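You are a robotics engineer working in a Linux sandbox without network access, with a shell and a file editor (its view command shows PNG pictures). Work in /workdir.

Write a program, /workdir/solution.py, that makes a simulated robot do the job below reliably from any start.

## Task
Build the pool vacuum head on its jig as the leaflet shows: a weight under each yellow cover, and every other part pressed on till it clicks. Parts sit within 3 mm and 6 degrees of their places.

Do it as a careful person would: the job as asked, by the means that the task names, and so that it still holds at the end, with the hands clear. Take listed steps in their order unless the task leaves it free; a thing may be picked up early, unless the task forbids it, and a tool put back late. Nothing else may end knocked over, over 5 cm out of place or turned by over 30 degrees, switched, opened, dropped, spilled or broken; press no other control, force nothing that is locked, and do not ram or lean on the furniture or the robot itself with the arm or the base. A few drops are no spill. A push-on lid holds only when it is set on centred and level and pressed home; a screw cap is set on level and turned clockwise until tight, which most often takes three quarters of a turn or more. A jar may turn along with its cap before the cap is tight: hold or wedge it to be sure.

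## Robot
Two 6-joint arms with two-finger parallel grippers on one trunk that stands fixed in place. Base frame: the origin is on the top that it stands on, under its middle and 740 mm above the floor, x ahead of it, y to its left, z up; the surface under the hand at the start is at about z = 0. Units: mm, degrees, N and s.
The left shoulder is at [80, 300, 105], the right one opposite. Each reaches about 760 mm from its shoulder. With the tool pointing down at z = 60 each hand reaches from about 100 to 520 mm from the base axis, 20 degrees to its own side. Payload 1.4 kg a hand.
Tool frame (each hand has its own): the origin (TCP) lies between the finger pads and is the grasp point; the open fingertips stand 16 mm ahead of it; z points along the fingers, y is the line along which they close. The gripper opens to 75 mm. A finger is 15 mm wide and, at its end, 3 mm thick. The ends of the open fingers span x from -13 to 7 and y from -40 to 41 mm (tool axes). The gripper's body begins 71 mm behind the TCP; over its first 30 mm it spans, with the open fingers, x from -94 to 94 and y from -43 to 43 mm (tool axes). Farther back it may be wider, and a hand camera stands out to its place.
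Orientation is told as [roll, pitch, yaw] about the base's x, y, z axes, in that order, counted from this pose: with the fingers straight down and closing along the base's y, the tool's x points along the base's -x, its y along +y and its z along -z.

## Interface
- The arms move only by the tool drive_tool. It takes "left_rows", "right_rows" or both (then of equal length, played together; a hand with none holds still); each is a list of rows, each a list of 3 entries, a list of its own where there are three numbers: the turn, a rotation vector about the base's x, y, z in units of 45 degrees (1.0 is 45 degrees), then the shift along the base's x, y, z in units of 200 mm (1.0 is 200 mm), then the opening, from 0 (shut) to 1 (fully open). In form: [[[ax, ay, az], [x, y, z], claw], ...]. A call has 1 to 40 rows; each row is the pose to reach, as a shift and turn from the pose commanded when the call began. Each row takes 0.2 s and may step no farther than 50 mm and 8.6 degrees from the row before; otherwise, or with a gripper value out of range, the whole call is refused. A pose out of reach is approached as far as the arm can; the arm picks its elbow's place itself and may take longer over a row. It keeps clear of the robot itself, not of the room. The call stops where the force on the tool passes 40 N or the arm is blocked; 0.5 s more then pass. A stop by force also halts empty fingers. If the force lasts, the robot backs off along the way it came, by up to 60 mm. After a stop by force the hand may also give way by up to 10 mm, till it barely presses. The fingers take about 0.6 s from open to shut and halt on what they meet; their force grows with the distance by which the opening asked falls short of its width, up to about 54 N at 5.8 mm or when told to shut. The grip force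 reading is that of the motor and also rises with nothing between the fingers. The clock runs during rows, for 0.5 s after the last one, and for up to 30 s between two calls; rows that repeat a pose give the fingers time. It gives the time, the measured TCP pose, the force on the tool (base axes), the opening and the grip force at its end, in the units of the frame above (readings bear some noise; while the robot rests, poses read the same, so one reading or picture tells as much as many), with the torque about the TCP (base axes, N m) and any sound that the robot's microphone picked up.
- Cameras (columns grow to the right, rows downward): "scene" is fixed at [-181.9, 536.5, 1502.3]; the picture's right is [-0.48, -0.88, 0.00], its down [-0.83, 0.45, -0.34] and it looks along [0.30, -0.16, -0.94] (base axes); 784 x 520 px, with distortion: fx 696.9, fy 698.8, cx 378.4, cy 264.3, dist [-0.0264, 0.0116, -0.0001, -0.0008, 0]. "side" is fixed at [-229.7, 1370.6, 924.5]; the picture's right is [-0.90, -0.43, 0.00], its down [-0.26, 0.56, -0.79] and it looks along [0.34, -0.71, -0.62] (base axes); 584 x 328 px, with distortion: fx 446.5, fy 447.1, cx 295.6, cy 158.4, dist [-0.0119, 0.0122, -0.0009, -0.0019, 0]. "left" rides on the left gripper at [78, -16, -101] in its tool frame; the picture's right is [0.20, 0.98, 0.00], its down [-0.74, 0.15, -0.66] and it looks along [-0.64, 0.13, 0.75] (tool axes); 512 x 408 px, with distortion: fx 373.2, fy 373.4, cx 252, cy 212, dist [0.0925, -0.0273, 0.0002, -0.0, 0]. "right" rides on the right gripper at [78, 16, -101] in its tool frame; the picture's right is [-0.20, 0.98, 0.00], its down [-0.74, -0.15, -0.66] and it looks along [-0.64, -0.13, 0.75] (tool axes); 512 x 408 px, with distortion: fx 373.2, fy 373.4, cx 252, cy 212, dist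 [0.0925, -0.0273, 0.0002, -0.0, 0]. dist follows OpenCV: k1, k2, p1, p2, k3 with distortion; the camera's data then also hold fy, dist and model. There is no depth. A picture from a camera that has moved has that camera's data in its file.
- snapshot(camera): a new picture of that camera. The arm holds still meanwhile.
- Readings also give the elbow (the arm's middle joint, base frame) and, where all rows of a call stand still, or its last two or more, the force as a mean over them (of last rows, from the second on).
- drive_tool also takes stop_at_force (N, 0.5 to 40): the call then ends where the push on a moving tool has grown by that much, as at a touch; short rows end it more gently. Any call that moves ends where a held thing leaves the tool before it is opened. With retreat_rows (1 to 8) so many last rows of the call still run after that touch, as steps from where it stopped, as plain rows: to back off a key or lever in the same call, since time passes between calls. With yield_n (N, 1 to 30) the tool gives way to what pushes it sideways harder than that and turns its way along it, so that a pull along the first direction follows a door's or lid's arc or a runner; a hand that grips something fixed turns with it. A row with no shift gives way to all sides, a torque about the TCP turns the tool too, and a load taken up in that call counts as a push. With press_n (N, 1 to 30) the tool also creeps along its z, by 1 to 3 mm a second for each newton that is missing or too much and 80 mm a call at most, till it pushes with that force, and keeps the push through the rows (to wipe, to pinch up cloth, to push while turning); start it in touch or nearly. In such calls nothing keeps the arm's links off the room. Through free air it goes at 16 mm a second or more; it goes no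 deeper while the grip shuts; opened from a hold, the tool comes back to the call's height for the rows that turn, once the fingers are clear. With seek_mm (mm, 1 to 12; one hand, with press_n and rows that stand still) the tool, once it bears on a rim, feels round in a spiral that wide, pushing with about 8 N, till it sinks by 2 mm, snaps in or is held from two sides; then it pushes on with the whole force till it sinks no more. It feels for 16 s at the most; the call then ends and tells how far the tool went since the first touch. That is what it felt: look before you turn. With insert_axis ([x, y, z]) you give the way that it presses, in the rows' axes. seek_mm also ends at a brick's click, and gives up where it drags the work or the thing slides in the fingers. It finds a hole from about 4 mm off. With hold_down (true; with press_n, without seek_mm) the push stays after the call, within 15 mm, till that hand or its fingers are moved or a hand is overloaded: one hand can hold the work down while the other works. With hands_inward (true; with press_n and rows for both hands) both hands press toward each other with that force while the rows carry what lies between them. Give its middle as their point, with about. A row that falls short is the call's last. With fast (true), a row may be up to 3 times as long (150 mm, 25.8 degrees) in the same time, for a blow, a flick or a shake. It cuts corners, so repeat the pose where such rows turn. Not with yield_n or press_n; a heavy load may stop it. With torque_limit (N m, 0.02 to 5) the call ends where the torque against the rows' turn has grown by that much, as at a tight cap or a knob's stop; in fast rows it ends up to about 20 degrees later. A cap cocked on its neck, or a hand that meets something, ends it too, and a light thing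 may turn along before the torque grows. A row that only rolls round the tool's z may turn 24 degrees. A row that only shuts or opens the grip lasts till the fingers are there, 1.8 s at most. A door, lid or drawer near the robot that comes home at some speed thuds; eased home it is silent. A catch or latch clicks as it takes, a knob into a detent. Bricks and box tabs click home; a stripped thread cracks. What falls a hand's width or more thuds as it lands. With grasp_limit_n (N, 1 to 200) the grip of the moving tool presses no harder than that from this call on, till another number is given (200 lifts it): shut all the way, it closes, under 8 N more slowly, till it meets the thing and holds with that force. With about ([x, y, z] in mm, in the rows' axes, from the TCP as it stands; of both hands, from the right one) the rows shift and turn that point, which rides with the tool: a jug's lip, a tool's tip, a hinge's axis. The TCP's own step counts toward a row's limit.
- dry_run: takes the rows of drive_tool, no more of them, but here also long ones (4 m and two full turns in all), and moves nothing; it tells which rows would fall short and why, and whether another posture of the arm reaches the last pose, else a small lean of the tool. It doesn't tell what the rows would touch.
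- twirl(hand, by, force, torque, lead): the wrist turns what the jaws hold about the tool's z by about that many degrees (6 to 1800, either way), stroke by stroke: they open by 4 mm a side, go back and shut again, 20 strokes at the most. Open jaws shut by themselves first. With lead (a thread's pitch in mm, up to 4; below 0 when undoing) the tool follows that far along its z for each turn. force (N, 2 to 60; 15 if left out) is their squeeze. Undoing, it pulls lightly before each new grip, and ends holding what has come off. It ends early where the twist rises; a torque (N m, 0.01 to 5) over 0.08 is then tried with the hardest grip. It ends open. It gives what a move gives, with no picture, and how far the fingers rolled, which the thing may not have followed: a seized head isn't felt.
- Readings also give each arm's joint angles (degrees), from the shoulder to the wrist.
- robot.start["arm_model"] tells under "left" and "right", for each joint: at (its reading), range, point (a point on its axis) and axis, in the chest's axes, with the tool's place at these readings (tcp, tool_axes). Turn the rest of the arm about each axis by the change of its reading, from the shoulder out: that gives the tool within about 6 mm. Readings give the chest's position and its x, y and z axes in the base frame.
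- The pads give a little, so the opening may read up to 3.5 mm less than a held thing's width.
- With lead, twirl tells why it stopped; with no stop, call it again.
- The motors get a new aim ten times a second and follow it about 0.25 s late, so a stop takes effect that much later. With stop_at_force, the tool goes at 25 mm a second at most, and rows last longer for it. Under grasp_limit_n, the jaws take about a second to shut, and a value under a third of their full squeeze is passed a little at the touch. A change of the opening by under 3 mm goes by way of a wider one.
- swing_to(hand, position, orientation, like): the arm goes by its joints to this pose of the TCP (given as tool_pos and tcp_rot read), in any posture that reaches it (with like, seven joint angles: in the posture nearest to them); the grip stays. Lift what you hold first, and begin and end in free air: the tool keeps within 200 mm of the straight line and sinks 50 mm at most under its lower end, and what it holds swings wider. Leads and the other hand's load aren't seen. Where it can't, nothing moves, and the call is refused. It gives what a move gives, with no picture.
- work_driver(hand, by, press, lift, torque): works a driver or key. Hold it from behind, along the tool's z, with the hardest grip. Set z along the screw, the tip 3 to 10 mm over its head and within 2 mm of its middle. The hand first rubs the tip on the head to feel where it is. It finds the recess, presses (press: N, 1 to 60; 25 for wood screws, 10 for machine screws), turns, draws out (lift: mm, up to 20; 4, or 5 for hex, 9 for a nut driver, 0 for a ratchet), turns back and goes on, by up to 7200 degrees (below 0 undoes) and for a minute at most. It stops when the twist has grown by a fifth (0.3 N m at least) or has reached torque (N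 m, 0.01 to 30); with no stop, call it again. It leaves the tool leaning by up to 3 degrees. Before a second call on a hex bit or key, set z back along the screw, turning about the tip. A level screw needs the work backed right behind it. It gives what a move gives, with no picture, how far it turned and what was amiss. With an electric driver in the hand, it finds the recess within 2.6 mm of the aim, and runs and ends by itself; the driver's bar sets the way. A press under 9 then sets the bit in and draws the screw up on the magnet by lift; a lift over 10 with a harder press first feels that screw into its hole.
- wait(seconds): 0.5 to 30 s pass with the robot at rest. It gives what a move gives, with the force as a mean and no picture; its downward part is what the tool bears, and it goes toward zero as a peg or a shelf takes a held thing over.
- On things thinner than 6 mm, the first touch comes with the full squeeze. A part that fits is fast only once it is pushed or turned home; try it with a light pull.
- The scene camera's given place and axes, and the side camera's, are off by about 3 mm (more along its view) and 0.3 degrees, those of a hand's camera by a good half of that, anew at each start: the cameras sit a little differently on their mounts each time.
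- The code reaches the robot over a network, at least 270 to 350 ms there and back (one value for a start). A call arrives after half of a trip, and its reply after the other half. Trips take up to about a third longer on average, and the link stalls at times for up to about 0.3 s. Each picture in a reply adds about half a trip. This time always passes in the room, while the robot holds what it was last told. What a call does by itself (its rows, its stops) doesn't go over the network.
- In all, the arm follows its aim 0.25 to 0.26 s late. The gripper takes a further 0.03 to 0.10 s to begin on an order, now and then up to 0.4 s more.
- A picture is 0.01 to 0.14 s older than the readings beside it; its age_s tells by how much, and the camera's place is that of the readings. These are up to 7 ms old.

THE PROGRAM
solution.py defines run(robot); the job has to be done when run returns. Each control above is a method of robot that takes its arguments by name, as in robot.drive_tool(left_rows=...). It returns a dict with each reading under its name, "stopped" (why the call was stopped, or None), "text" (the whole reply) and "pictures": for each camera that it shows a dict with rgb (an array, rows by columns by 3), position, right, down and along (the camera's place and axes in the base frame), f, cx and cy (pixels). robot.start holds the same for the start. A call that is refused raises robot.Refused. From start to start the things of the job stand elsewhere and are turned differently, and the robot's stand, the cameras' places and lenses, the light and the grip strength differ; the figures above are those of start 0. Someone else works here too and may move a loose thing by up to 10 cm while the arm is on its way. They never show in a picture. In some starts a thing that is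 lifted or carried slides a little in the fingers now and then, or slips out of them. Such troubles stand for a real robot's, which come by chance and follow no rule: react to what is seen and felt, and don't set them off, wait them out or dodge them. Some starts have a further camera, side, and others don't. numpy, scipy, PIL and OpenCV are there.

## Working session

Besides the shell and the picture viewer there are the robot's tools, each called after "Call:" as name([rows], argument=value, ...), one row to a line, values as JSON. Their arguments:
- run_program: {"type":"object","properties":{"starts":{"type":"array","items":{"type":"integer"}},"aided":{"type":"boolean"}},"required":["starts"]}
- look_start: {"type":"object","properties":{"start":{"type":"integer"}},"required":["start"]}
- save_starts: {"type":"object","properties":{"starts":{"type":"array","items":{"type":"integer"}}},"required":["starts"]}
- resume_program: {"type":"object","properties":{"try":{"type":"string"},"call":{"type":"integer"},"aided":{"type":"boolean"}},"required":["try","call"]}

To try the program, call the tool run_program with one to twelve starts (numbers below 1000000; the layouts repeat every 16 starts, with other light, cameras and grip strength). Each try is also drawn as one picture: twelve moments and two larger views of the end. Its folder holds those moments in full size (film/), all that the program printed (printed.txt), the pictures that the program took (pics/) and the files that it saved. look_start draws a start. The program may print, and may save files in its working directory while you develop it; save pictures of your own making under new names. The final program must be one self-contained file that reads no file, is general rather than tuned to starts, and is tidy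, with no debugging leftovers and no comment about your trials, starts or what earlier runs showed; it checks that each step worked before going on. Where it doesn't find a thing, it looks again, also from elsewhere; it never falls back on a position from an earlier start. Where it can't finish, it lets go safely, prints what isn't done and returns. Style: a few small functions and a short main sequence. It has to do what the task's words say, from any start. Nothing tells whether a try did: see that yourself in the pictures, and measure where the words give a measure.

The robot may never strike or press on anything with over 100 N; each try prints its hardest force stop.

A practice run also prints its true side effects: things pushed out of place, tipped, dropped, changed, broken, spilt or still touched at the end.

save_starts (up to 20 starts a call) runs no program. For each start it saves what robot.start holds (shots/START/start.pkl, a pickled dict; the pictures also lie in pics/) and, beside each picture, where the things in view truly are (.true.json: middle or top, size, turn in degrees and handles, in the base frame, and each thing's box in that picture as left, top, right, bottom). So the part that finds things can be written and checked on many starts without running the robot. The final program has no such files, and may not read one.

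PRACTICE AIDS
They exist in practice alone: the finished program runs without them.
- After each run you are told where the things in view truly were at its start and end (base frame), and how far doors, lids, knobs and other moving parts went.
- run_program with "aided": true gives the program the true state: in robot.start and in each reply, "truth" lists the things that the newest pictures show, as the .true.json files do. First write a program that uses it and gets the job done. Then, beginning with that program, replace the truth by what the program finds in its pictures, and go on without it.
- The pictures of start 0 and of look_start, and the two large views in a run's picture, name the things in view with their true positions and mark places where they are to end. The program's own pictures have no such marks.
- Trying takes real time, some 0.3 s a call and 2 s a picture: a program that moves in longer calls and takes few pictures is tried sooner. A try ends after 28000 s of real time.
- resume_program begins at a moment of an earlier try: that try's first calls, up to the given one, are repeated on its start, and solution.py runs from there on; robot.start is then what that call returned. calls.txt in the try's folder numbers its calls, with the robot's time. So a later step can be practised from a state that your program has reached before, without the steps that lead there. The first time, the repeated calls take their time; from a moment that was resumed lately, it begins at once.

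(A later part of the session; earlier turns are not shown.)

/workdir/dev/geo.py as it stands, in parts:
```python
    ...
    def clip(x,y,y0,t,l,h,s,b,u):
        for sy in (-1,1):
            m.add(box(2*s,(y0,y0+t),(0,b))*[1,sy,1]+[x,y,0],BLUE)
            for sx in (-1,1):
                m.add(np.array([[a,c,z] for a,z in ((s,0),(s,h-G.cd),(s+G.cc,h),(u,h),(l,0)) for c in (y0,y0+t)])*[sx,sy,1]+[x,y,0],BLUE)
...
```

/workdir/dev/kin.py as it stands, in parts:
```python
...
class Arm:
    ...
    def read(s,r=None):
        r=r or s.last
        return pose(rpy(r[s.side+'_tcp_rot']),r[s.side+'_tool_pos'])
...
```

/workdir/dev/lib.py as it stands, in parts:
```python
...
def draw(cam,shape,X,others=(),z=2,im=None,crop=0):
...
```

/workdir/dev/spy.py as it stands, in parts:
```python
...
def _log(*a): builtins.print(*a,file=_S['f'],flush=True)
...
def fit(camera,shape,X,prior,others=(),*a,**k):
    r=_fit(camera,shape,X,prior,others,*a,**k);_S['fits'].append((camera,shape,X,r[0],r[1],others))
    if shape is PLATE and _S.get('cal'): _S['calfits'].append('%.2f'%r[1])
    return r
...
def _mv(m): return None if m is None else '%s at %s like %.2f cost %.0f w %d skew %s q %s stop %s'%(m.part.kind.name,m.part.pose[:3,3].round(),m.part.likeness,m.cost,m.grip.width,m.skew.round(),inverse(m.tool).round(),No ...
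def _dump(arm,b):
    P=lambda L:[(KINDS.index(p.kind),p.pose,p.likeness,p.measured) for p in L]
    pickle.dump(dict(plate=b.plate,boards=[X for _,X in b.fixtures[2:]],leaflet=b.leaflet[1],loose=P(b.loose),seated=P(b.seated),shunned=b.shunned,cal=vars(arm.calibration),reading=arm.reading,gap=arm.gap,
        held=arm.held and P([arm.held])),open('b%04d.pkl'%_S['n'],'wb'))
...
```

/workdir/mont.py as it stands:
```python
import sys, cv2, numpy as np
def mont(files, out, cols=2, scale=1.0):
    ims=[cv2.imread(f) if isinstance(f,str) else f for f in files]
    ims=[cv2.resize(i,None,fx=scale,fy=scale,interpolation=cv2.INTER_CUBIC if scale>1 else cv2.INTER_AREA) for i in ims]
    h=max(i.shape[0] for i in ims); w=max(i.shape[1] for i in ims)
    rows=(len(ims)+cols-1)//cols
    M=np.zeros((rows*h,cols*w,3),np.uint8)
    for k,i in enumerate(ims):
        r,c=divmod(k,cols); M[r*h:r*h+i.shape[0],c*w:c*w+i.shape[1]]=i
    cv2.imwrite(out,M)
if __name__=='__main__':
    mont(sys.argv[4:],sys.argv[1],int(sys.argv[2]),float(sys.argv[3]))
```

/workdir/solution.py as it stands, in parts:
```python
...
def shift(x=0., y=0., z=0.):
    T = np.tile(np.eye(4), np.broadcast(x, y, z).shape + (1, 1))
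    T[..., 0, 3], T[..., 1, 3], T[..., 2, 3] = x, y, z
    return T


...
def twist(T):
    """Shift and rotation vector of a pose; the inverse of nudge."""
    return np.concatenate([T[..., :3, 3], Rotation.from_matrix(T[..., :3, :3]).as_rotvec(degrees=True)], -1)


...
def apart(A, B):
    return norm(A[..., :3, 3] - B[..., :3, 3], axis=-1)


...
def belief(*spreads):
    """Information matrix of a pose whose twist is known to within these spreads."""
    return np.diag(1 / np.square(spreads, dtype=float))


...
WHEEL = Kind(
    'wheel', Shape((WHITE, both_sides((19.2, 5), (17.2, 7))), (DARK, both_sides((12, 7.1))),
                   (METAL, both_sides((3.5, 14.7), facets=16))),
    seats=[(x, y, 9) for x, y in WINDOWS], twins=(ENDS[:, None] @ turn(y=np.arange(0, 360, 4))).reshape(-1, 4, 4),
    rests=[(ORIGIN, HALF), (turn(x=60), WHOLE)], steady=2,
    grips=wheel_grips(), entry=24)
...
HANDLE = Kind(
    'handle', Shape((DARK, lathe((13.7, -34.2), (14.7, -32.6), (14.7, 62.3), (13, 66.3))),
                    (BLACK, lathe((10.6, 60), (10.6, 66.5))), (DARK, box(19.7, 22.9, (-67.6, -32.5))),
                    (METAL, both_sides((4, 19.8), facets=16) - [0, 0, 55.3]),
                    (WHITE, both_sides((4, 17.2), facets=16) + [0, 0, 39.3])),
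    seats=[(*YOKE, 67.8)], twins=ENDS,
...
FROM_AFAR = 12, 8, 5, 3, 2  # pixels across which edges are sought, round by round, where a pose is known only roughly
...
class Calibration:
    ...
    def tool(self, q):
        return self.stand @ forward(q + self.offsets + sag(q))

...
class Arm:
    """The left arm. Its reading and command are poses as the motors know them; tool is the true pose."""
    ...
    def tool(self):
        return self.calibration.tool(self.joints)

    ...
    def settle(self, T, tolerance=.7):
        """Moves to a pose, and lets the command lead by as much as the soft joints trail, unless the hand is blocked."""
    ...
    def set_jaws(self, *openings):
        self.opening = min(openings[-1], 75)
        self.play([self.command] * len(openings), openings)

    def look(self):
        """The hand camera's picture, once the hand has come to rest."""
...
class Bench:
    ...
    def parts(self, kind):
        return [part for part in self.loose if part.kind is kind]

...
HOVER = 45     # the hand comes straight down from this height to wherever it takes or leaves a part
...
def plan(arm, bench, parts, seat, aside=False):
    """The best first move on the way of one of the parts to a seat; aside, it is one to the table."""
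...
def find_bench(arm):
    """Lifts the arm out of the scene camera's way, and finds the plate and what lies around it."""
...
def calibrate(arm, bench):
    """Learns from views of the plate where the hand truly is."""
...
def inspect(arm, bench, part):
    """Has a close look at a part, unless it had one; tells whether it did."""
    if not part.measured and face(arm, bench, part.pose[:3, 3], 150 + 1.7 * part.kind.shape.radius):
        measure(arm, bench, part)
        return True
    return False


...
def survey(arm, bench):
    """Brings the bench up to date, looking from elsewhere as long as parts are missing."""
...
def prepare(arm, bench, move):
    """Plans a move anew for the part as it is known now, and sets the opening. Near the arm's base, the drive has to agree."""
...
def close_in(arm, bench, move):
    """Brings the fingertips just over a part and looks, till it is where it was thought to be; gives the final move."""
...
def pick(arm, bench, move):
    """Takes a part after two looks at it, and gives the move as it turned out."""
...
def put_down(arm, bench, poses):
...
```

```bash
cd /workdir; cat src/p5.py; cat dev/spy.py; cat dev/lib.py; cat dev/h.py; cat sol_stub.py; ls runs/030_start3201; cat runs/030_start3201/printed.txt
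```

```text
# ---------------------------------------------------------------- the arm

BASE = shift(60, 300, 105)
LIMITS = np.array([[-148, -88, 27, -88, 2, -118], [173, 118, 175, 88, 178, 118]])
FLANGE = shift(-44, 0, -166.3) @ DOWN
MOUNT = nudge([77.7, -16.2, -100.8, -34.3, -27.97, 74.69])
MASSES = (1.47, [0, 0, 132]), (.98, [125, 0, 51]), (.47, [5, 0, -44]), (.4, [5, 0, -5]), (.7, [-7, 0, -75])
GIVE = .05, .06, .6, .6  # degrees that joints two to five bend under 1 N m


class Setback(Exception):
    """A step that did not work, and may be tried again."""


def links(q):
    """Frames of the upper arm, forearm, wrist, knuckle, hand and tool at these joint angles."""
    q = np.moveaxis(q, -1, 0)
    upper = BASE @ turn(z=-q[0]) @ shift(x=20) @ turn(y=q[1])
    fore = upper @ shift(z=264) @ turn(y=q[2] - 90)
    wrist = fore @ shift(245, 0, 60) @ turn(y=q[3] - 90)
    knuckle = wrist @ shift(z=-74) @ turn(x=q[4] - 90)
    hand = knuckle @ turn(z=q[5])
    return upper, fore, wrist, knuckle, hand, hand @ FLANGE


def forward(q):
    return links(q)[-1]


def inverse(T):
    """Joint angles for a tool pose. Out of reach, the arm comes out stretched toward it."""
    hand = inv(BASE) @ T @ inv(FLANGE)
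    x, y, z = np.moveaxis(hand[..., :3, 3], -1, 0)
    azimuth = np.arctan2(y, x)
    R = turn(z=-np.degrees(azimuth)) @ hand
    pitch = np.arctan2(R[..., 0, 2], R[..., 2, 2])
    out, up = np.hypot(x, y) - 20 + 74 * np.sin(pitch), z + 74 * np.cos(pitch)
    upper, fore = 264, np.hypot(245, 60)
    bend = np.arccos(np.clip((out ** 2 + up ** 2 - upper ** 2 - fore ** 2) / (2 * upper * fore), -1, .9984))
    shoulder = np.arctan2(out, up) - np.arctan2(fore * np.sin(bend), upper + fore * np.cos(bend))
    elbow = bend + np.arctan2(60, 245)
    return np.degrees(np.stack([-azimuth, shoulder, elbow, pitch - shoulder - elbow + np.pi,
                                np.arccos(np.clip(R[..., 1, 2], -1, 1)), np.arctan2(R[..., 1, 0], R[..., 1, 1])], -1))


def camera_room(frames):
    """How much nearer to the upper arm the drive would let the hand camera come."""
    camera = (inv(frames[0]) @ frames[-1] @ [90, -16, -112, 1])[..., :3]
    camera[..., 2] -= np.clip(camera[..., 2], -60, 264)
    return norm((camera - [0, 10, 0]) * [1, .8, 1], axis=-1) - 58


def leeway(q):
    """How many degrees a posture is from what the arm cannot do."""
    return np.minimum(np.minimum(q - LIMITS[0], LIMITS[1] - q).min(-1), camera_room(links(q)) / 1.5)


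def within_limits(q, elbow=LIMITS[0, 2] + 2):
    """The nearest posture that is allowed. The elbow stays bent: a straight arm sways and misreads forces."""
    q = q + np.multiply.outer(np.maximum(elbow - q[..., 2], 0), [0, -.49, 1, -.51, 0, 0])
    return np.clip(q, LIMITS[0] + 2, LIMITS[1] - 2)


def sag(q):
    """How far the joints bend under the arm's weight, unseen by the motors."""
    frames, bends = links(q), np.zeros(q.shape)
    for joint, give in enumerate(GIVE):
        frame = frames[joint]
        moment = sum(mass * ((link @ [*at, 1])[..., :3] - frame[..., :3, 3])
                     for link, (mass, at) in zip(frames[joint:], MASSES[joint:]))
        bends[..., joint + 1] = give * 9.81e-3 * np.cross(moment, frame[..., :3, 0 if joint == 3 else 1])[..., 2]
    return bends


def between(postures, step):
    """Postures along straight joint moves, no more than a step apart."""
    return np.concatenate([np.linspace(a, b, int(abs(b - a).max() / step) + 2)[1:] for a, b in zip(postures, postures[1:])])


class Calibration:
    """Errors of the arm's stand (6), of its joints (5) and of the hand camera's mount (6)."""
    USUAL = np.array([0, 0, 0, 0, .7, 0, 0, 0, -2.4, 0, 0, 0, 0, 0, 0, 0, 0])
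    SPREAD = np.array([10, 10, 2, .5, .5, 2, .5, .5, 1.5, 2, 2, 1.3, 1.3, 1.3, .15, .15, .15])

    def __init__(self, errors=USUAL):
        self.stand = BASE @ nudge(errors[:6]) @ inv(BASE)
        self.offsets = np.r_[0, errors[6:11]]
        self.mount = nudge(errors[11:]) @ MOUNT

    def tool(self, q):
        return self.stand @ forward(q + self.offsets + sag(q))

    def joints(self, T):
        q = inverse(inv(self.stand) @ T)
        return q - self.offsets - sag(q)

    @classmethod
    def solve(cls, sights):
        """From pairs of joint readings and the camera's true pose."""
        joints, cameras = map(np.array, zip(*sights))

        def misfit(errors):
            trial = cls(errors)
            misses = twist(inv(trial.tool(joints)) @ cameras @ inv(trial.mount)) / [.5, .5, .5, .18, .18, .18]
            return np.r_[misses.ravel(), (errors - cls.USUAL) / cls.SPREAD]
        return cls(least_squares(misfit, cls.USUAL, loss='soft_l1').x)


FINGER = np.array([box(x, y, (z,)) for x, y, z in (((-1.8, 5.5), (0, 3.3), 16), ((-16.7, 7.2), (0, 4.2), 0),
                                                  ((-37.8, 8.1), (1.3, 10.4), -24), ((-62.7, 6.5), (3, 23.3), -50))])
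FINGER_DOTS = np.concatenate([np.linspace(a, b, 3, endpoint=False) for a, b in zip(FINGER, FINGER[1:])])
FINGER_DOTS = np.concatenate([FINGER_DOTS, (FINGER_DOTS[:, :2] + FINGER_DOTS[:, 2:]) / 2], 1).reshape(-1, 3)
HAND_DOTS = np.r_[list(product(range(-95, 1, 19), range(-45, 46, 18), (-53, -100))),
                  lathe((30, -130), (30, -165), (30, -195), facets=8) - [44, 0, 0],
                  apply(MOUNT, box(26, 26, (-25, 1))), [[20, -8, -90], [40, -12, -90]]]
LINK_DOTS = (np.linspace([0, 0, 140], [0, 0, 264], 3), np.linspace([40, 0, 60], [245, 0, 60], 5),
             np.array([[0, 0, -40], [0, 0, -74]]))
ROBOT = Shape((BLACK, lathe((60, 0), (60, 60), (40, 150))), (BLACK, lathe((35, 0), (35, 700))),
              (BLACK, box((-20, 480), (-400, -245), (0, 450))), (BLACK, box(78, 202, (0, 8)) + [60, -300, 0]),
              (BLACK, box(78, 202, (0, 8)) + [60, 300, 0]), (BLACK, lathe((48, 0), (52, 140)) + [60, 300, 0]))


@lru_cache(maxsize=None)
def fingers(gap):
    return Shape(*[(BLACK, (np.r_[a, b] + [0, gap / 2, 0]) * [1, side, 1])
                   for side in (1, -1) for a, b in zip(FINGER, FINGER[1:])])


class Arm:
    """The left arm. Its reading and command are poses as the motors know them; tool is the true pose."""

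    def __init__(self, robot):
        self.robot, self.calibration = robot, Calibration()
        self.note(robot.start)
        self.command, self.lead, self.purpose = self.reading, np.zeros(3), []
        self.opening, self.held, self.held_width = 75, None, 0
        self.clicked, self.catches = False, 0

    def note(self, reply):
        roll, pitch, yaw = reply['left_tcp_rot']
        self.reading = shift(*reply['left_tool_pos']) @ turn(z=yaw) @ turn(y=pitch) @ turn(x=roll) @ DOWN
        self.gap = reply['left_finger_gap']

    @property
    def joints(self):
        return inverse(self.reading)

    @property
    def tool(self):
        return self.calibration.tool(self.joints)

    def steps_to(self, poses):
        return np.c_[twist(poses @ inv(self.command))[:, 3:], (poses - self.command)[:, :3, 3]]

    def rows(self, poses, openings=None):
        return [[(step[:3] / 45).tolist(), (step[3:] / 200).tolist(), float(np.clip(opening / 75, 0, 1))]
                for step, opening in zip(self.steps_to(np.array(poses)), openings or repeat(self.opening))]

    def allowed(self, postures):
        """Whether the drive, which keeps the arm clear of the robot, would let it reach the last of these postures."""
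        way = between([self.joints, *postures], 15)
        with suppress(self.robot.Refused):
            return f' {len(way)} (row' not in self.robot.dry_run(left_rows=self.rows(forward(way)))['text']
        return True

    def play(self, poses, openings=None):
        """One call of the drive. A stop, a row that falls short or a lost part is a setback."""
        try:
            reply = self.robot.drive_tool(left_rows=self.rows(poses, openings))
        except self.robot.Refused as why:
            raise Setback(why) from why
        self.note(reply)
        for sound in re.findall('snap|pop', str(reply.get('heard'))):
            self.clicked = sound == 'snap'
            self.catches += 1 if self.clicked else -1
        short = any('out of reach' in key for key in reply)
        self.command = self.reading if reply['stopped'] or short else poses[-1]
        trouble = reply['stopped'] or (short and apart(self.reading, poses[-1]) > 20 and 'the arm falls short')
        if self.held and self.gap < self.held_width - 6:
            self.held, trouble = None, f'the {self.held.kind.name} slipped out'
        if trouble:
            raise Setback(trouble)

    def follow(self, postures):
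        """Joint moves from posture to posture."""
        self.lead = np.zeros(3)
        path = forward(between([inverse(self.command), *postures], .25))
        while len(path):
            steps = self.steps_to(path)
            moves = np.diff(steps, axis=0, prepend=0)
            rows = np.cumsum(np.maximum(norm(moves[:, :3], axis=1) / 7.5, norm(moves[:, 3:], axis=1) / 42).clip(.025))
            count = np.argmax(np.r_[(rows > 38) | (norm(steps[:, :3], axis=1) > 160), True])
            length = rows[count - 1]
            marks = length - np.r_[np.linspace(length, 0, int(length) + 2)[1:-1], .2].clip(0, length)
            self.play(path[[*np.searchsorted(rows, marks), count - 1]])
            path = path[count:]

    def move(self, T, stride=12):
        """Straight to a true pose; gives what the readings show to be missing."""
        aim = forward(within_limits(self.calibration.joints(T)))
        step = self.steps_to(forward(within_limits(inverse(shift(*self.lead) @ aim[None]))))[0]
        count = int(max(norm(step[:3]) / 5, norm(step[3:]) / stride)) + 1
        self.play([shift(*step[3:] * k / count) @ self.command @ turn(*self.command[:3, :3].T @ step[:3] * k / count)
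                   for k in range(1, count + 1)])
        return (aim - self.reading)[:3, 3]

    def settle(self, T, tolerance=.7):
        """Moves to a pose, and lets the command lead by as much as the soft joints trail, unless the hand is blocked."""
        miss = np.full(3, np.inf)
        for _ in range(5):
            before, miss = miss, self.move(T)
            if norm(miss * [1, 1, .6]) < tolerance or norm(miss) > max(4, .8 * norm(before)):
                break
            self.lead = np.clip(self.lead + .7 * miss, -5, 5)
        return miss

    def set_jaws(self, *openings):
        self.opening = min(openings[-1], 75)
        self.play([self.command] * len(openings), openings)

    def look(self):
        """The hand camera's picture, once the hand has come to rest."""
        for _ in range(3):
            camera = Camera(self.robot.snapshot(camera='left')['pictures']['left'])
            before, self.reading = self.reading, camera.pose @ inv(MOUNT)
            if apart(before, self.reading) < 1.5 and angle(before, self.reading) < .5:
                break
        camera.pose = self.tool @ self.calibration.mount
        camera.screens = [(fingers(round(self.gap)), self.tool)]
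        camera.blind[360:] = 1
        return camera

    def look_from(self, name):
        """A fixed camera's picture, blind to the robot."""
        camera = Camera(self.robot.snapshot(camera=name)['pictures'][name])
        for _, body, _ in ROBOT.solids:
            camera.blind_to(np.concatenate(body.points + box(8, 8, (0,))[:, None]))
        frames = links(self.joints)
        for frame, dots in zip(frames, (np.r_[LINK_DOTS[0], [[0, 0, 0]]], *LINK_DOTS[1:])):
            camera.blind_to(apply(frame, np.concatenate(dots + box(84, 84, 84)[:, None])))
        camera.blind_to(apply(frames[-1], np.r_[HAND_DOTS, fingers(75).points]))
        return camera

    def clearance(self, q, opening, relief, margin):
        """How far the arm and its load pass over a relief that is widened by a margin."""
        frames, tool = links(q), self.calibration.tool(q)
        finger = FINGER_DOTS + np.multiply.outer(opening, [[0, .5, 0]])
        groups = [(apply(tool, np.concatenate([finger, finger * [1, -1, 1]], -2)), 2, .5), (apply(tool, HAND_DOTS), 12, 3),
                  *[(apply(frame, dots), 40, 38) for frame, dots in zip(frames, LINK_DOTS)]]
        if self.held and margin > 0:
            groups.append((apply(tool @ self.held.pose, self.held.kind.shape.points), 2, 0))
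        heights = [(dots[..., 2] - relief.at(dots, radius + margin)).min(-1) - below for dots, radius, below in groups]
        return np.min([*heights, camera_room(frames) + margin], 0)
# development harness: logs every step, keeps the pictures and the winning fits
import traceback,builtins
_G=globals();_S=dict(fits=[],n=0,t=0,cam=None,truth=None)
def _log(*a): builtins.print(*a,file=_S['f'],flush=True)
def print(*a): _log('!!',*a);builtins.print('%.0fs'%_S['t'],*a) if not str(a[0]).startswith('Trying') else 0
def _wrap(name,after=None,before=None):
    f=_G[name]
    def g(*a,**k):
        if before: before(*a,**k)
        _S['fits']=[] if name in('measure','sight_held','seen_seated') else _S['fits'];r=None
        try: r=f(*a,**k);return r
        finally:
            if after: after(r,*a,**k)
    _G[name]=g
_fit=fit
def fit(camera,shape,X,prior,others=(),*a,**k):
    r=_fit(camera,shape,X,prior,others,*a,**k);_S['fits'].append((camera,shape,X,r[0],r[1],others))
    if shape is PLATE and _S.get('cal'): _S['calfits'].append('%.2f'%r[1])
    return r
def _name(sh): return next((k for k,v in _G.items() if v is sh or getattr(v,'shape',0) is sh and isinstance(v,Kind)),None)
def _shown(tag,arm):
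    im=None;o=[];keep=[]
    for sh in dict.fromkeys(f[1] for f in _S['fits']):
        F=[f for f in _S['fits'] if f[1] is sh];c,_,X0,X,sc,others=max(F,key=lambda f:f[4])
        if tag in('seat','held') and sh is not PLATE:
            c,_,X0,X,sc,others=min(F,key=lambda f:abs(f[3]-arm.tool@arm.held.pose).sum());o+=['(%.2f %.2f)'%(F[0][4],max(f[4] for f in F[1:]))]
        im=draw(c,sh,X,others,im=im,z=1);keep.append((_name(sh),F[0][2],X,[(_name(s),Y) for s,Y in others]))
        o+=['%.2f/%d'%(sc,len(F)),(X-F[0][2])[:3,3].round(1),twist(X@inv(F[0][2]))[3:].round(1)]
    if im is not None: cv2.imwrite('f%04d_%s.jpg'%(_S['n'],tag),im);pickle.dump((c.pose,arm.tool,arm.gap,keep),open('f%04d.pkl'%_S['n'],'wb'))
    _log('  #%d'%_S['n'],tag,*o)
_wrap('measure',lambda r,arm,b,p,*a:_shown('m_'+p.kind.name[:3],arm))
_wrap('sight_held',lambda r,arm,b,c:_shown('held',arm) if not b.on_plate(Part(arm.held.kind,arm.tool@arm.held.pose)) else 0)
_wrap('sight_seat',lambda r,arm,b:_shown('seat',arm))
_wrap('seen_seated',lambda r,arm,b,p,s:(_shown('check',arm),r or _log('   not seated',p.kind.name,s[:3,3].round())))
_wrap('calibrate',lambda r,arm,b:(_S.update(cal=0),_log('cal',*_S['calfits'],twist(inv(BASE)@arm.calibration.stand@BASE),arm.calibration.offsets)),lambda *a:_S.update(cal=1,calfits=[]))
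_wrap('survey',lambda r,arm,b:_log('%.0fs cpu %.0f call %d survey'%(_S['t'],time.process_time(),_S['n']),[b.missing(k) for k in KINDS],'seated',len(b.seated)))
def _mv(m): return None if m is None else '%s at %s like %.2f cost %.0f w %d skew %s q %s stop %s'%(m.part.kind.name,m.part.pose[:3,3].round(),m.part.likeness,m.cost,m.grip.width,m.skew.round(),inverse(m.tool).round(),None if m.stop is None else (m.stop[:3,3].round(),m.stop[2,:3].round(1)))
def _dump(arm,b):
    P=lambda L:[(KINDS.index(p.kind),p.pose,p.likeness,p.measured) for p in L]
    pickle.dump(dict(plate=b.plate,boards=[X for _,X in b.fixtures[2:]],leaflet=b.leaflet[1],loose=P(b.loose),seated=P(b.seated),shunned=b.shunned,cal=vars(arm.calibration),reading=arm.reading,gap=arm.gap,
        held=arm.held and P([arm.held])),open('b%04d.pkl'%_S['n'],'wb'))
_wrap('recover',None,_dump);_wrap('next_move',None,lambda arm,b,*a:_dump(arm,b))
_wrap('inspect',lambda r,arm,b,p:r is not False and _log('   inspected',p.kind.name,p.pose[:3,3].round(),'q',arm.joints.round()))
_ts=Bench.take_stock
def _t(self,*a,**k):
    old=self.loose[:];_ts(self,*a,**k);new=[p for p in self.loose if p not in old]
    if new: _log('   found',*['%s %s %.2f;'%(p.kind.name[:3],p.pose[:3,3].round().astype(int),p.likeness) for p in new])
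Bench.take_stock=_t
_wrap('next_move',lambda r,*a:_log(' plan',_mv(r)))
_wrap('pick',lambda r,arm,*a:_log(' picked',_mv(r),'gap',arm.gap))
_wrap('press_home',lambda r,arm,g:_log(' pressed',arm.held and arm.held.kind.name,r,(arm.tool-g)[:3,3].round(1),'lead',arm.lead.round(1),'lags',*_S['lags']),lambda *a:_S.update(lags=[]))
_wrap('put_down',lambda r,arm,*a:_log(' put down lags',*_S['lags']),lambda *a:_S.update(lags=[]))
_wrap('review',None,lambda arm,b:arm.catches!=sum(p.kind.clicks for p in b.seated) and _log('   REVIEW',arm.catches,len(b.seated)))
_wrap('press_home',lambda *a:_S.update(press=0),lambda *a:_S.update(press=1))
_wrap('wiggle',lambda *a:_S['lags'].append('W'))
_move=Arm.move;_S['lags']=[]
def _m(self,*a,**k):
    c=self.clicked;r=_move(self,*a,**k);_S['lags'].append('%.1f'%-r[2]+('*' if self.clicked and not c else ''));return r
Arm.move=_m
_look=Arm.look
def _l(self):
    n,b=_S['n'],self.reading;c=_look(self)
    if _S['n']>n+1: _log('  look x%d moved %.1f %.1f'%(_S['n']-n,apart(b,self.reading),angle(b,self.reading)))
    return c
Arm.look=_l
class _Robot:
    def __init__(s,r): s.r=r;s.start=r.start;s.Refused=r.Refused
    def drive_tool(s,**k):
        _S['n']+=1;r=s.r.drive_tool(**k);_S['t']=r['time'];_S['last']=r
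        x={a:v for a,v in r.items() if not a.startswith(('left_','right_','chest','left joints','right joints','stopped in','stops so far')) and a not in('text','time','truth','pictures') and v and (v!='snap' or not _S.get('press'))}
        F=norm(r['left_ft_force'])
        if x or F>25: _log('  call',_S['n'],x,'F',r['left_ft_force'],'at',r['left_tool_pos'])
        return r
    def dry_run(s,**k):
        _S['n']+=1;r=s.r.dry_run(**k);_log('  dry',_S['n'],len(k['left_rows']),r['text'][:170]);return r
    def snapshot(s,**k):
        _S['n']+=1;r=s.r.snapshot(**k)
        if r.get('heard'): _log('  snapshot',_S['n'],'heard',r['heard'])
        return r
_run=run
def run(robot):
    _S['f']=open('out.txt','w');t0=time.time()
    try: _run(_Robot(robot))
    except Exception: _log(traceback.format_exc());raise
    finally: _log('real',time.strftime('%H:%M:%S',time.gmtime(t0)),time.strftime('%H:%M:%S'))
import glob
for f in sorted(glob.glob('/workdir/src/p[1-9].py')): exec(compile(open(f).read(),f,'exec'))
import sys,pickle,time,json;sys.path.insert(0,'/workdir')
from mont import mont
np.set_printoptions(precision=2,suppress=True,linewidth=170)
def draw(cam,shape,X,others=(),z=2,im=None,crop=0):
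    if im is None: im=cv2.resize(cam.rgb[...,::-1].clip(0,255).astype(np.uint8),None,fx=z,fy=z,interpolation=cv2.INTER_CUBIC)
    E=visible_edges(cam,shape,X,others,False)
    if len(E.points):
        _,e,w=seek_edges(cam,E,X,2)
        for p,g in zip((cam.project(apply(X,E.points))+.5)*z-.5,(w>.2)&(abs(e)<1.2)): cv2.circle(im,tuple((p*16).astype(int).tolist()),12,(0,255,0) if g else (0,0,255),-1,cv2.LINE_AA,4)
    if crop: im=cv2.getRectSubPix(im,(crop*z,crop*z),tuple((cam.project(X[:3,3])*z).tolist()))
    return im
exec(open('/workdir/dev/lib.py').read())
from PIL import Image
def pic(run,n,name='left'):
    d=json.load(open(f'/workdir/runs/{run}/pics/{n:03d}_{name}.json'));d['rgb']=np.array(Image.open(f'/workdir/runs/{run}/pics/{n:03d}_{name}.png').convert('RGB'));return d
import os
def callpic(run,c):
    calls=[int(l.split()[0]) for l in open(f'runs/{run}/calls.txt') if 'snapshot' in l]
    pics=sorted((int(f.split('_')[0]),f.split('_')[1][:-4]) for f in os.listdir(f'runs/{run}/pics') if f.endswith('.png'))
    return pic(run,*pics[calls.index(c)-len(calls)])
def cam_at(run,n,pose,tool,gap):
    c=Camera(callpic(run,n));c.pose=pose;c.screens=[(fingers(round(gap)),tool)];c.blind[360:]=1;return c
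def hviews(run):
    X,cams=pickle.load(open(f'runs/{run}/handle.pkl','rb'));return X,[cam_at(run,n,p,t,g) for p,t,g,n in cams]
def shape_of(n):
    v=globals().get(n);return v.shape if isinstance(v,Kind) else v
def logged(run,n):
    pose,tool,gap,keep=pickle.load(open(f'runs/{run}/f{n:04d}.pkl','rb'))
    return cam_at(run,n,pose,tool,gap),tool,[(shape_of(a),X0,X,[(shape_of(s),Y) for s,Y in o if s]) for a,X0,X,o in keep]
import glob
def dump_at(run,n):
    f=[x for x in sorted(glob.glob(f'runs/{run}/b*.pkl')) if int(x[-8:-4])>=n]
    return pickle.load(open(f[0],'rb'))
def restore(run,n):
    d=dump_at(run,n);b=Bench.__new__(Bench);b.plate=d['plate'];b.leaflet=(LEAFLET,d['leaflet'])
    b.fixtures=[(PLATE,b.plate),(JIG,b.plate),(RACK,d['boards'][0]),(NEST,d['boards'][1])]
    b.ground=Relief(b.fixtures);b.room=Relief([b.leaflet,(WALL,b.plate),(ROBOT,ORIGIN)],b.ground)
    P=lambda L:[Part(KINDS[k],X,l,X,m) for k,X,l,m in L]
    b.loose,b.seated,b.ghosts,b.shunned,b.first_picture=P(d['loose']),P(d['seated']),[],d['shunned'],None
    a=Arm.__new__(Arm);a.calibration=Calibration();vars(a.calibration).update(d['cal']);a.reading=a.command=d['reading'];a.gap=d['gap'];a.opening=75
    a.held=d['held'] and P(d['held'])[0];a.lead=np.zeros(3);a.follow=lambda w:print('follow',*[q.round() for q in w])
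    return a,b
def limiting(a,g,o,rel,m=.5):
    tool=a.calibration.tool(g);finger = FINGER_DOTS + np.multiply.outer(o, [[0, .5, 0]])
    for name,dots,r,below in [('f',apply(tool,np.concatenate([finger, finger * [1, -1, 1]], -2)),2,.5),('h',apply(tool,HAND_DOTS),12,3)]+[('l',apply(fr,d),40,38) for fr,d in zip(links(g),LINK_DOTS)]:
        h=dots[:,2]-rel.at(dots,r+m)-below;print('   ',name,h.min().round(1),dots[h.argmin()].round(),end='')
    print()
import sys; sys.path.insert(0,'/workdir/dev')
from exp import run
calls.txt
film.png
printed.txt
solution.py
Trying again: the fingers missed the wheel.
Trying again: no way to take a wheel to its seat.
Trying again: no way to take a wheel to its seat.
Trying again: no way to take a wheel to its seat.
Trying again: no way to take a wheel to its seat.
Trying again: no way to take a wheel to its seat.
Trying again: no way to take a wheel to its seat.
Trying again: no way to take a wheel to its seat.
Trying again: no way to take a wheel to its seat.
Trying again: no way to take a wheel to its seat.
Trying again: no way to take a wheel to its seat.
Trying again: no way to take a wheel to its seat.
Trying again: no way to take a wheel to its seat.
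Trying again: no way to take a wheel to its seat.
Trying again: no way to take a wheel to its seat.
Trying again: no way to take a wheel to its seat.
Trying again: no way to take a wheel to its seat.
Trying again: no way to take a wheel to its seat.
Trying again: no way to take a wheel to its seat.
Trying again: no way to take a wheel to its seat.
Trying again: no way to take a wheel to its seat.
Trying again: no way to take a wheel to its seat.
Trying again: no way to take a wheel to its seat.
Trying again: no way to take a wheel to its seat.
Trying again: no way to take a wheel to its seat.
Trying again: no way to take a wheel to its seat.
Trying again: no way to take a wheel to its seat.
Trying again: no way to take a wheel to its seat.
Trying again: no way to take a wheel to its seat.
Trying again: no way to take a wheel to its seat.
Trying again: no way to take a wheel to its seat.
Not fitted: 1 x wheel, 1 x hose cuff, 1 x handle.
```

```bash
cd /workdir; cat dev/exp.py; cat dev/res.py; cat lg.py; cat fv.py; grep -n "" runs/030_start3201/calls.txt | tail -5; ls runs/030_start3201/pics | wc -l
```

```text
exec(open('/workdir/dev/lib.py').read())
exec(open('/workdir/dev/spy.py').read())
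# resume from a dump: dev/res.txt holds "RUN CALL"
exec(open('/workdir/dev/lib.py').read())
exec(open('/workdir/dev/spy.py').read())
import os
def _run(robot):
    r,n=open('/workdir/dev/res.txt').read().split()[:2];here=os.getcwd();os.chdir('/workdir');H={};exec(open('dev/h.py').read(),H)
    d=H['dump_at'](r,int(n));first=H['callpic'](r,min(int(l.split()[0]) for l in open(f'runs/{r}/calls.txt') if 'snapshot' in l));os.chdir(here)
    arm=Arm(robot) if 'left_tcp_rot' in robot.start else None
    if arm is None:
        robot.start=robot.r.wait(seconds=.5);arm=Arm(robot)
    vars(arm.calibration).update(d['cal']);arm.opening=min(75,arm.gap)
    b=Bench.__new__(Bench);b.plate=d['plate'];b.leaflet=(LEAFLET,d['leaflet'])
    b.fixtures=[(PLATE,b.plate),(JIG,b.plate),(RACK,d['boards'][0]),(NEST,d['boards'][1])]
    b.ground=Relief(b.fixtures);b.room=Relief([b.leaflet,(WALL,b.plate),(ROBOT,ORIGIN)],b.ground)
    P=lambda L:[Part(KINDS[k],X,l,X,m) for k,X,l,m in L]
    b.loose,b.seated,b.ghosts,b.shunned,b.first_picture=P(d['loose']),P(d['seated']),[],[],Camera(first)
    exec(open('/workdir/dev/res_extra.py').read(),globals(),dict(arm=arm,bench=b))
import sys,re,glob
# compact log: only unusual lines, repeats dropped
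for a in sys.argv[1:]:
    f=glob.glob('runs/'+a.replace(':','_start')+'/out.txt')[0];print('==',f);seen={};last='';n=0
    for l in open(f):
        l=l.rstrip()
        if l.startswith('  #'): last=l
        m=re.match(r'(\d+)s cpu \d+ call (\d+)',l)
        if m: n=m.group(2);continue
        if l.startswith(' plan'): plan=l
        if re.match(r'  #|cal |real|   inspected| picked| put down| plan| pressed .* True|  look',l) or l.startswith('   found') and l.count(';')>10: continue
        if 'Trying' in l: l=f'{l[17:90]} <{n}> | {last[2:42]} | '+re.sub(r' like \S+| skew \[ ?-?0\. +-?0\. +-?0\.\]|array|\.(?=[ \],])','',plan[6:] if 'plan' in dir() else '')[:120]
        l=l.replace("left hand out of reach, approached as far as the arm can","short").replace("(the readings are from after the stop); the commanded pose is now the measured one","")
        key=re.sub(r'[-\d. ]+','',l)[:45];seen[key]=seen.get(key,0)+1
        if seen[key]<=4: print(l[:250])
    print({k[:30]:v for k,v in seen.items() if v>4})
import sys,glob
from mont import mont
import cv2
ims=[];run=None
for a in sys.argv[2:]:
    if not a.isdigit(): run=glob.glob('runs/'+a.replace(':','_start'))[0];continue
    im=cv2.imread(glob.glob(f'{run}/f{int(a):04d}_*')[0])[:340,50:470].copy();cv2.putText(im,a,(5,18),0,.6,(0,0,255),2);ims.append(im)
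mont(ims,'v/a.png',int(sys.argv[1]),1)
832:832 3566.4 s snapshot
833:833 3602.7 s drive_tool
834:834 3603.1 s snapshot
835:835 3634.9 s drive_tool
836:836 3641.1 s drive_tool
0ls: cannot access 'runs/030_start3201/pics': No such file or directory
```

Call:
look_start(start=3201)

```text
time: 0.0
left_tool_pos: [158.8, 539.3, 131.3]
left_tcp_rot: [0.4, 0.2, 0.2]
left_ft_force: [-1.2, 0.1, -0.1]
left_torque: [0.02, -0.02, 0.02]
left_finger_gap: 74.7
left_grip_force: 0.0
left_joint angles: [-58.9, 1.2, 0.0, 102.1, 76.5, 90.4, -58.8]
left_elbow: [74.4, 321.2, 370.6]
right_tool_pos: [399.0, -297.9, 130.7]
right_tcp_rot: [0.2, -0.2, -0.1]
right_ft_force: [0.1, 0.1, 0.7]
right_torque: [0.04, -0.02, 0.02]
right_finger_gap: 74.9
right_grip_force: 0.2
right_joint angles: [0.2, 24.9, 0.0, 72.8, 82.1, 89.8, 0.3]
right_elbow: [193.1, -298.2, 345.1]
chest position: [-0.1, -0.1, 105.1]
chest axes: [[1.0, 0.0, 0.0], [0.0, 1.0, 0.0], [0.0, 0.0, 1.0]]
pictures: runs/031_start3201/pics/000_scene.png, runs/031_start3201/pics/000_right.png, runs/031_start3201/pics/000_left.png, runs/031_start3201/pics/000_side.png
```

```bash
cd /workdir; grep -n -i "plan\|picked\|Trying\|put down" runs/028_start65/out.txt | cut -c1-220 | grep -i -A3 "wheel at \[6\|handle at" | head -60
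```

```text
141: plan handle at [515. 612.  66.] like 0.71 cost 34 w 28 skew [0. 0. 0.] q [-34.  36.  63.  41.  91.   1.] stop (array([290.,  36.,  68.]), array([0., 0., 1.]))
145: plan handle at [515. 612.  66.] like 0.71 cost 34 w 28 skew [0. 0. 0.] q [-34.  36.  63.  41.  91.   1.] stop (array([290.,  36.,  68.]), array([0., 0., 1.]))
148: plan handle at [515. 612.  66.] like 0.71 cost 34 w 28 skew [0. 0. 0.] q [-34.  36.  63.  41.  91.   1.] stop (array([290.,  36.,  68.]), array([0., 0., 1.]))
150: picked handle at [516. 612.  68.] like 0.71 cost 34 w 28 skew [0. 0. 0.] q [-34.  36.  63.  41.  91.   1.] stop (array([290.,  36.,  68.]), array([0., 0., 1.])) gap 28.2
152: put down lags 0.3 0.1 0.3 0.6 0.8 1.9 0.8 -0.7
157: plan wheel at [641. 646.  19.] like 0.74 cost 42 w 38 skew [-0.  0.  8.] q [-33.  62.  47.  20.  76. -21.] stop (array([208., 617.,  19.]), array([0., 0., 1.]))
160: plan wheel at [639. 644.  17.] like 0.74 cost 47 w 38 skew [0. 0. 8.] q [-34.  63.  45.  23.  74. -24.] stop (array([208., 617.,  19.]), array([0., 0., 1.]))
162: picked wheel at [641. 643.  18.] like 0.74 cost 47 w 38 skew [0. 0. 8.] q [-34.  63.  45.  23.  74. -24.] stop (array([208., 617.,  19.]), array([0., 0., 1.])) gap 36.8
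164: put down lags 1.6 -0.3 -0.4 -0.4 0.3 1.1 1.8 0.0 -0.6
166: plan wheel at [207. 617.  25.] like 1.00 cost 2 w 14 skew [-0.  0.  0.] q [-69.  22.  95.  61.  93.  51.] stop None
169: picked wheel at [207. 616.  22.] like 1.00 cost 2 w 14 skew [-0.  0.  0.] q [-69.  22.  95.  60.  92.  46.] stop None gap 12.6
174: plan wheel at [621. 707.  18.] like 0.72 cost 53 w 30 skew [ 0. -0.  0.] q [-40.  62.  50.  12.  80.  16.] stop (array([208., 617.,  19.]), array([0., 0., 1.]))
177: picked wheel at [622. 709.  18.] like 0.72 cost 53 w 30 skew [ 0. -0.  0.] q [-40.  62.  50.  12.  80.  16.] stop (array([208., 617.,  19.]), array([0., 0., 1.])) gap 27.0
179: put down lags 0.3 0.4 0.7 1.3 1.4 1.7 1.8 3.0 2.3 -1.2
181: plan wheel at [211. 618.  20.] like 1.00 cost 2 w 14 skew [ 0. -0.  0.] q [-58.  23.  94.  62.  90. -59.] stop None
184: picked wheel at [212. 619.  19.] like 1.00 cost 2 w 14 skew [ 0. -0.  0.] q [-58.  24.  93.  62.  90. -59.] stop None gap 12.9
--
197: plan handle at [288.  36.  68.] like 1.00 cost 11 w 28 skew [ 0. -0.  0.] q [35. 13. 96. 70. 75. 94.] stop None
200: picked handle at [288.  36.  68.] like 1.00 cost 11 w 28 skew [ 0. -0.  0.] q [34. 13. 96. 70. 75. 94.] stop None gap 28.4
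```

View /workdir/runs/031_start3201/pics/000_scene.png

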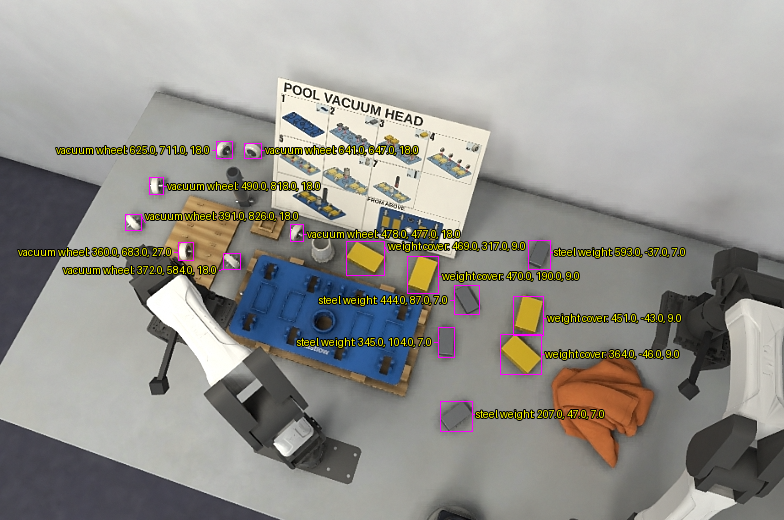

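```bash
cd /workdir; sed -n 150,183p runs/028_start65/out.txt | cut -c1-200; ls runs/028_start65 | grep -E "06[3-9]" | tr '\n' ' '
```

```text
 picked handle at [516. 612.  68.] like 0.71 cost 34 w 28 skew [0. 0. 0.] q [-34.  36.  63.  41.  91.   1.] stop (array([290.,  36.,  68.]), array([0., 0., 1.])) gap 28.2
  #625 held (0.82 0.83) 0.82/2 [-0.   0.3 -0.3] [ 0.1  0.1 -0. ]
 put down lags 0.3 0.1 0.3 0.6 0.8 1.9 0.8 -0.7
   found whe [641 646  19] 0.74;
  #639 m_han 0.82/12 [-2.8 -1.4 -1.7] [-0.1 -0.3 -0.9]
   inspected handle [288.  36.  68.] q [  44.    4.   84.   83.   88. -112.]
1224s cpu 363 call 639 survey [0, 0, 0, 0, 0] seated 14
 plan wheel at [641. 646.  19.] like 0.74 cost 42 w 38 skew [-0.  0.  8.] q [-33.  62.  47.  20.  76. -21.] stop (array([208., 617.,  19.]), array([0., 0., 1.]))
  #642 m_whe 0.87/4 [-1.6 -1.9 -2.3] [ 0.3  4.9 -2.7]
   inspected wheel [639. 644.  17.] q [-47.  47.  63.  31.  48.  97.]
 plan wheel at [639. 644.  17.] like 0.74 cost 47 w 38 skew [0. 0. 8.] q [-34.  63.  45.  23.  74. -24.] stop (array([208., 617.,  19.]), array([0., 0., 1.]))
  #647 m_whe 0.72/5 [ 1.8 -0.5  0.7] [-0.1  0.4 -0.1]
 picked wheel at [641. 643.  18.] like 0.74 cost 47 w 38 skew [0. 0. 8.] q [-34.  63.  45.  23.  74. -24.] stop (array([208., 617.,  19.]), array([0., 0., 1.])) gap 36.8
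  #661 held (0.52 0.70) 0.70/2 [1.2 2.1 1.4] [ 0.5 -1.  -1.7]
 put down lags 1.6 -0.3 -0.4 -0.4 0.3 1.1 1.8 0.0 -0.6
1332s cpu 413 call 673 survey [0, 0, 0, 0, 0] seated 14
 plan wheel at [207. 617.  25.] like 1.00 cost 2 w 14 skew [-0.  0.  0.] q [-69.  22.  95.  61.  93.  51.] stop None
  #675 m_whe 0.89/4 [ 0.3 -1.1 -2.7] [-0.  -0.6 -4.7]
  #680 m_whe 0.75/5 [-0.2  0.2 -0.2] [ 0.   0.2 -0.2]
 picked wheel at [207. 616.  22.] like 1.00 cost 2 w 14 skew [-0.  0.  0.] q [-69.  22.  95.  60.  92.  46.] stop None gap 12.6
  #689 seat (0.82 0.91) 0.91/2 [-0.8 -0.2 -1.5] [-1.3 -1.9 -0. ] 0.66/1 [ 0.7 -0.6 -0.2] [ 0.1 -0.  -0.1]
  #693 seat (0.91 0.90) 0.91/2 [-0. -0. -0.] [-0.1 -0.   0. ] 0.65/1 [ 0.5  0.4 -0.2] [ 0.2 -0.1  0.1]
 pressed wheel True [0.6 0.7 1.2] lead [-1.5  0.7 -0.6] lags -0.3 0.5 0.5 0.5 0.4 0.3 0.6 -0.2 -0.5 -0.5 -0.5 -0.4 -0.3 -0.4 -0.9 -1.2 -0.4 0.6 0.1 0.2*
1397s cpu 419 call 718 survey [0, 0, 0, 0, 0] seated 15
 plan wheel at [621. 707.  18.] like 0.72 cost 53 w 30 skew [ 0. -0.  0.] q [-40.  62.  50.  12.  80.  16.] stop (array([208., 617.,  19.]), array([0., 0., 1.]))
  look x2 moved 1.6 0.2
  #726 m_whe 0.70/5 [1.1 2.1 0.5] [-0.9  0.5  1. ]
 picked wheel at [622. 709.  18.] like 0.72 cost 53 w 30 skew [ 0. -0.  0.] q [-40.  62.  50.  12.  80.  16.] stop (array([208., 617.,  19.]), array([0., 0., 1.])) gap 27.0
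  #732 held (0.64 0.76) 0.76/2 [ 1.4  2.9 -0.7] [-2.7  1.3 -1. ]
 put down lags 0.3 0.4 0.7 1.3 1.4 1.7 1.8 3.0 2.3 -1.2
1462s cpu 443 call 745 survey [0, 0, 0, 0, 0] seated 15
 plan wheel at [211. 618.  20.] like 1.00 cost 2 w 14 skew [ 0. -0.  0.] q [-58.  23.  94.  62.  90. -59.] stop None
  #747 m_whe 0.88/4 [ 1.7 -0.  -0.5] [ -0.9 -19.7  -1.2]
  #751 m_whe 0.85/5 [-0.1  0.9 -0. ] [ 0.5 -0.   0.5]
b0639.pkl b0642.pkl b0673.pkl f0639.pkl f0639_m_han.jpg f0642.pkl f0642_m_whe.jpg f0647.pkl f0647_m_whe.jpg f0661.pkl f0661_held.jpg f0675.pkl f0675_m_whe.jpg f0680.pkl f0680_m_whe.jpg f0689.pkl f0689_seat.jpg f0693.pkl f0693_seat.jpg 
```

```bash
cd /workdir; cat > dev/exp2.py <<'EOF'
exec(open('/workdir/dev/lib.py').read())
exec(open('/workdir/dev/spy.py').read())
def _shot(arm,tag,X=None):
    c=arm.look();im=c.rgb[...,::-1].clip(0,255).astype(np.uint8).copy()
    if X is not None: im=draw(c,WHEEL.shape,X,(),z=1)
    cv2.putText(im,'%s gap %.1f'%(tag,arm.gap),(60,18),0,.6,(0,0,255),2);cv2.imwrite('g%04d.jpg'%_S['n'],im)
    if X is not None:
        Y,s=fit(c,WHEEL.shape,X,belief(4,4,4,6,6,6),(),FROM_AFAR)
        _log('   shot',_S['n'],tag,'gap',arm.gap,'wheel in tool',twist(inv(arm.tool)@Y)[:3].round(1),'axle in tool',(inv(arm.tool)@Y)[:3,1].round(2),'world',Y[:3,3].round(1),'axle',Y[:3,1].round(2),'%.2f'%s,'tool',arm.tool[:3,3].round(1))
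def _run(robot):
    arm=Arm(robot);bench=find_bench(arm);calibrate(arm,bench);survey(arm,bench)
    h=bench.parts(HANDLE)[0]
    m=pick(arm,bench,plan(arm,bench,[h],bench.plate@shift(*HANDLE.seats[0]),aside=True));put_down(arm,bench,[m.stop])
    survey(arm,bench)
    part=min(bench.parts(WHEEL),key=lambda p:apart(p.pose,shift(641,647)));inspect(arm,bench,part)
    _dump(arm,bench);_log('dump',_S['n'])
    move=plan(arm,bench,[part],bench.plate@shift(*WHEEL.seats[-1]),aside=True);_log('plan',_mv(move))
    move=close_in(arm,bench,prepare(arm,bench,move));_log('final',_mv(move),'opening',arm.opening,'grip',twist(move.grip.pose).round(1));_dump(arm,bench)
    _shot(arm,'over',part.pose)
    _log('miss',arm.settle(move.tool));_shot(arm,'down',part.pose)
    for o in np.arange(arm.opening-4,move.grip.width-8,-4):
        arm.set_jaws(o);_shot(arm,'to %d'%o,part.pose)
    arm.set_jaws(0);_shot(arm,'shut',part.pose)
    arm.move(shift(z=HOVER)@arm.tool);_shot(arm,'up')
EOF
printf "import sys; sys.path.insert(0,'/workdir/dev')\nfrom exp2 import run\n" > solution.py
```

```text
(no output)
```

Call:
run_program(starts=[3201,3217])

```text
start 3201: the program ran to its end; ended at 149 s after 74 calls; force stops 0; side effects: vh wheel is still touched; picture: runs/032_start3201/film.png
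truly, at the start (base frame, mm): steel weight middle [345.0, 104.0, 7.0], turned -78.0 degrees; steel weight middle [444.0, 87.0, 7.0], turned 134.0 degrees; steel weight middle [593.0, -37.0, 7.0], turned -98.0 degrees; steel weight middle [207.0, 47.0, 7.0], turned 53.0 degrees; vacuum wheel middle [625.0, 711.0, 18.0], turned 72.0 degrees; vacuum wheel middle [360.0, 683.0, 27.0], turned 105.0 degrees; vacuum wheel middle [490.0, 818.0, 18.0], turned -71.0 degrees; vacuum wheel middle [372.0, 584.0, 18.0], turned 158.0 degrees; vacuum wheel middle [213.0, 610.0, 18.0], turned -125.0 degrees; vacuum wheel middle [641.0, 647.0, 18.0], turned -1.0 degrees; vacuum wheel middle [391.0, 826.0, 18.0], turned 148.0 degrees; vacuum wheel middle [478.0, 477.0, 18.0], turned -104.0 degrees; weight cover middle [364.0, -46.0, 9.0], turned -28.0 degrees; weight cover middle [470.0, 190.0, 9.0], turned -93.0 degrees; weight cover middle [469.0, 317.0, 9.0], turned 167.0 degrees; weight cover middle [451.0, -43.0, 9.0], turned -91.0 degrees
truly, at the end (base frame, mm): steel weight middle [345.0, 104.0, 7.0], turned -78.0 degrees; steel weight middle [444.0, 87.0, 7.0], turned 134.0 degrees; steel weight middle [593.0, -37.0, 7.0], turned -98.0 degrees; steel weight middle [207.0, 47.0, 7.0], turned 53.0 degrees; vacuum wheel middle [625.0, 711.0, 18.0], turned 72.0 degrees; vacuum wheel middle [360.0, 683.0, 27.0], turned 105.0 degrees; vacuum wheel middle [490.0, 818.0, 18.0], turned -71.0 degrees; vacuum wheel middle [372.0, 584.0, 18.0], turned 158.0 degrees; vacuum wheel middle [213.0, 610.0, 18.0], turned -125.0 degrees; vacuum wheel middle [635.0, 644.0, 58.0], turned -1.0 degrees; vacuum wheel middle [391.0, 826.0, 18.0], turned 148.0 degrees; vacuum wheel middle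 [478.0, 477.0, 18.0], turned -104.0 degrees; weight cover middle [364.0, -46.0, 9.0], turned -28.0 degrees; weight cover middle [470.0, 190.0, 9.0], turned -93.0 degrees; weight cover middle [469.0, 317.0, 9.0], turned 167.0 degrees; weight cover middle [451.0, -43.0, 9.0], turned -91.0 degrees

start 3217: the program ran to its end; ended at 157 s after 79 calls; force stops 0; side effects: vh wheel is still touched; picture: runs/032_start3217/film.png
truly, at the start (base frame, mm): steel weight middle [345.0, 104.0, 7.0], turned -78.0 degrees; steel weight middle [444.0, 87.0, 7.0], turned 134.0 degrees; steel weight middle [593.0, -37.0, 7.0], turned -98.0 degrees; steel weight middle [207.0, 47.0, 7.0], turned 53.0 degrees; vacuum wheel middle [625.0, 711.0, 18.0], turned 72.0 degrees; vacuum wheel middle [360.0, 683.0, 27.0], turned 105.0 degrees; vacuum wheel middle [490.0, 818.0, 18.0], turned -71.0 degrees; vacuum wheel middle [372.0, 584.0, 18.0], turned 158.0 degrees; vacuum wheel middle [213.0, 610.0, 18.0], turned -125.0 degrees; vacuum wheel middle [641.0, 647.0, 18.0], turned -1.0 degrees; vacuum wheel middle [391.0, 826.0, 18.0], turned 148.0 degrees; vacuum wheel middle [478.0, 477.0, 18.0], turned -104.0 degrees; weight cover middle [364.0, -46.0, 9.0], turned -28.0 degrees; weight cover middle [470.0, 190.0, 9.0], turned -93.0 degrees; weight cover middle [469.0, 317.0, 9.0], turned 167.0 degrees; weight cover middle [451.0, -43.0, 9.0], turned -91.0 degrees
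truly, at the end (base frame, mm): steel weight middle [345.0, 104.0, 7.0], turned -78.0 degrees; steel weight middle [444.0, 87.0, 7.0], turned 134.0 degrees; steel weight middle [593.0, -37.0, 7.0], turned -98.0 degrees; steel weight middle [207.0, 47.0, 7.0], turned 53.0 degrees; vacuum wheel middle [625.0, 711.0, 18.0], turned 72.0 degrees; vacuum wheel middle [360.0, 683.0, 27.0], turned 105.0 degrees; vacuum wheel middle [490.0, 818.0, 18.0], turned -71.0 degrees; vacuum wheel middle [372.0, 584.0, 18.0], turned 158.0 degrees; vacuum wheel middle [213.0, 610.0, 18.0], turned -125.0 degrees; vacuum wheel middle [636.0, 643.0, 60.0], turned -1.0 degrees; vacuum wheel middle [391.0, 826.0, 18.0], turned 148.0 degrees; vacuum wheel middle [478.0, 477.0, 18.0], turned -104.0 degrees; weight cover middle [364.0, -46.0, 9.0], turned -28.0 degrees; weight cover middle [470.0, 190.0, 9.0], turned -93.0 degrees; weight cover middle [469.0, 317.0, 9.0], turned 167.0 degrees; weight cover middle [451.0, -43.0, 9.0], turned -91.0 degrees
```

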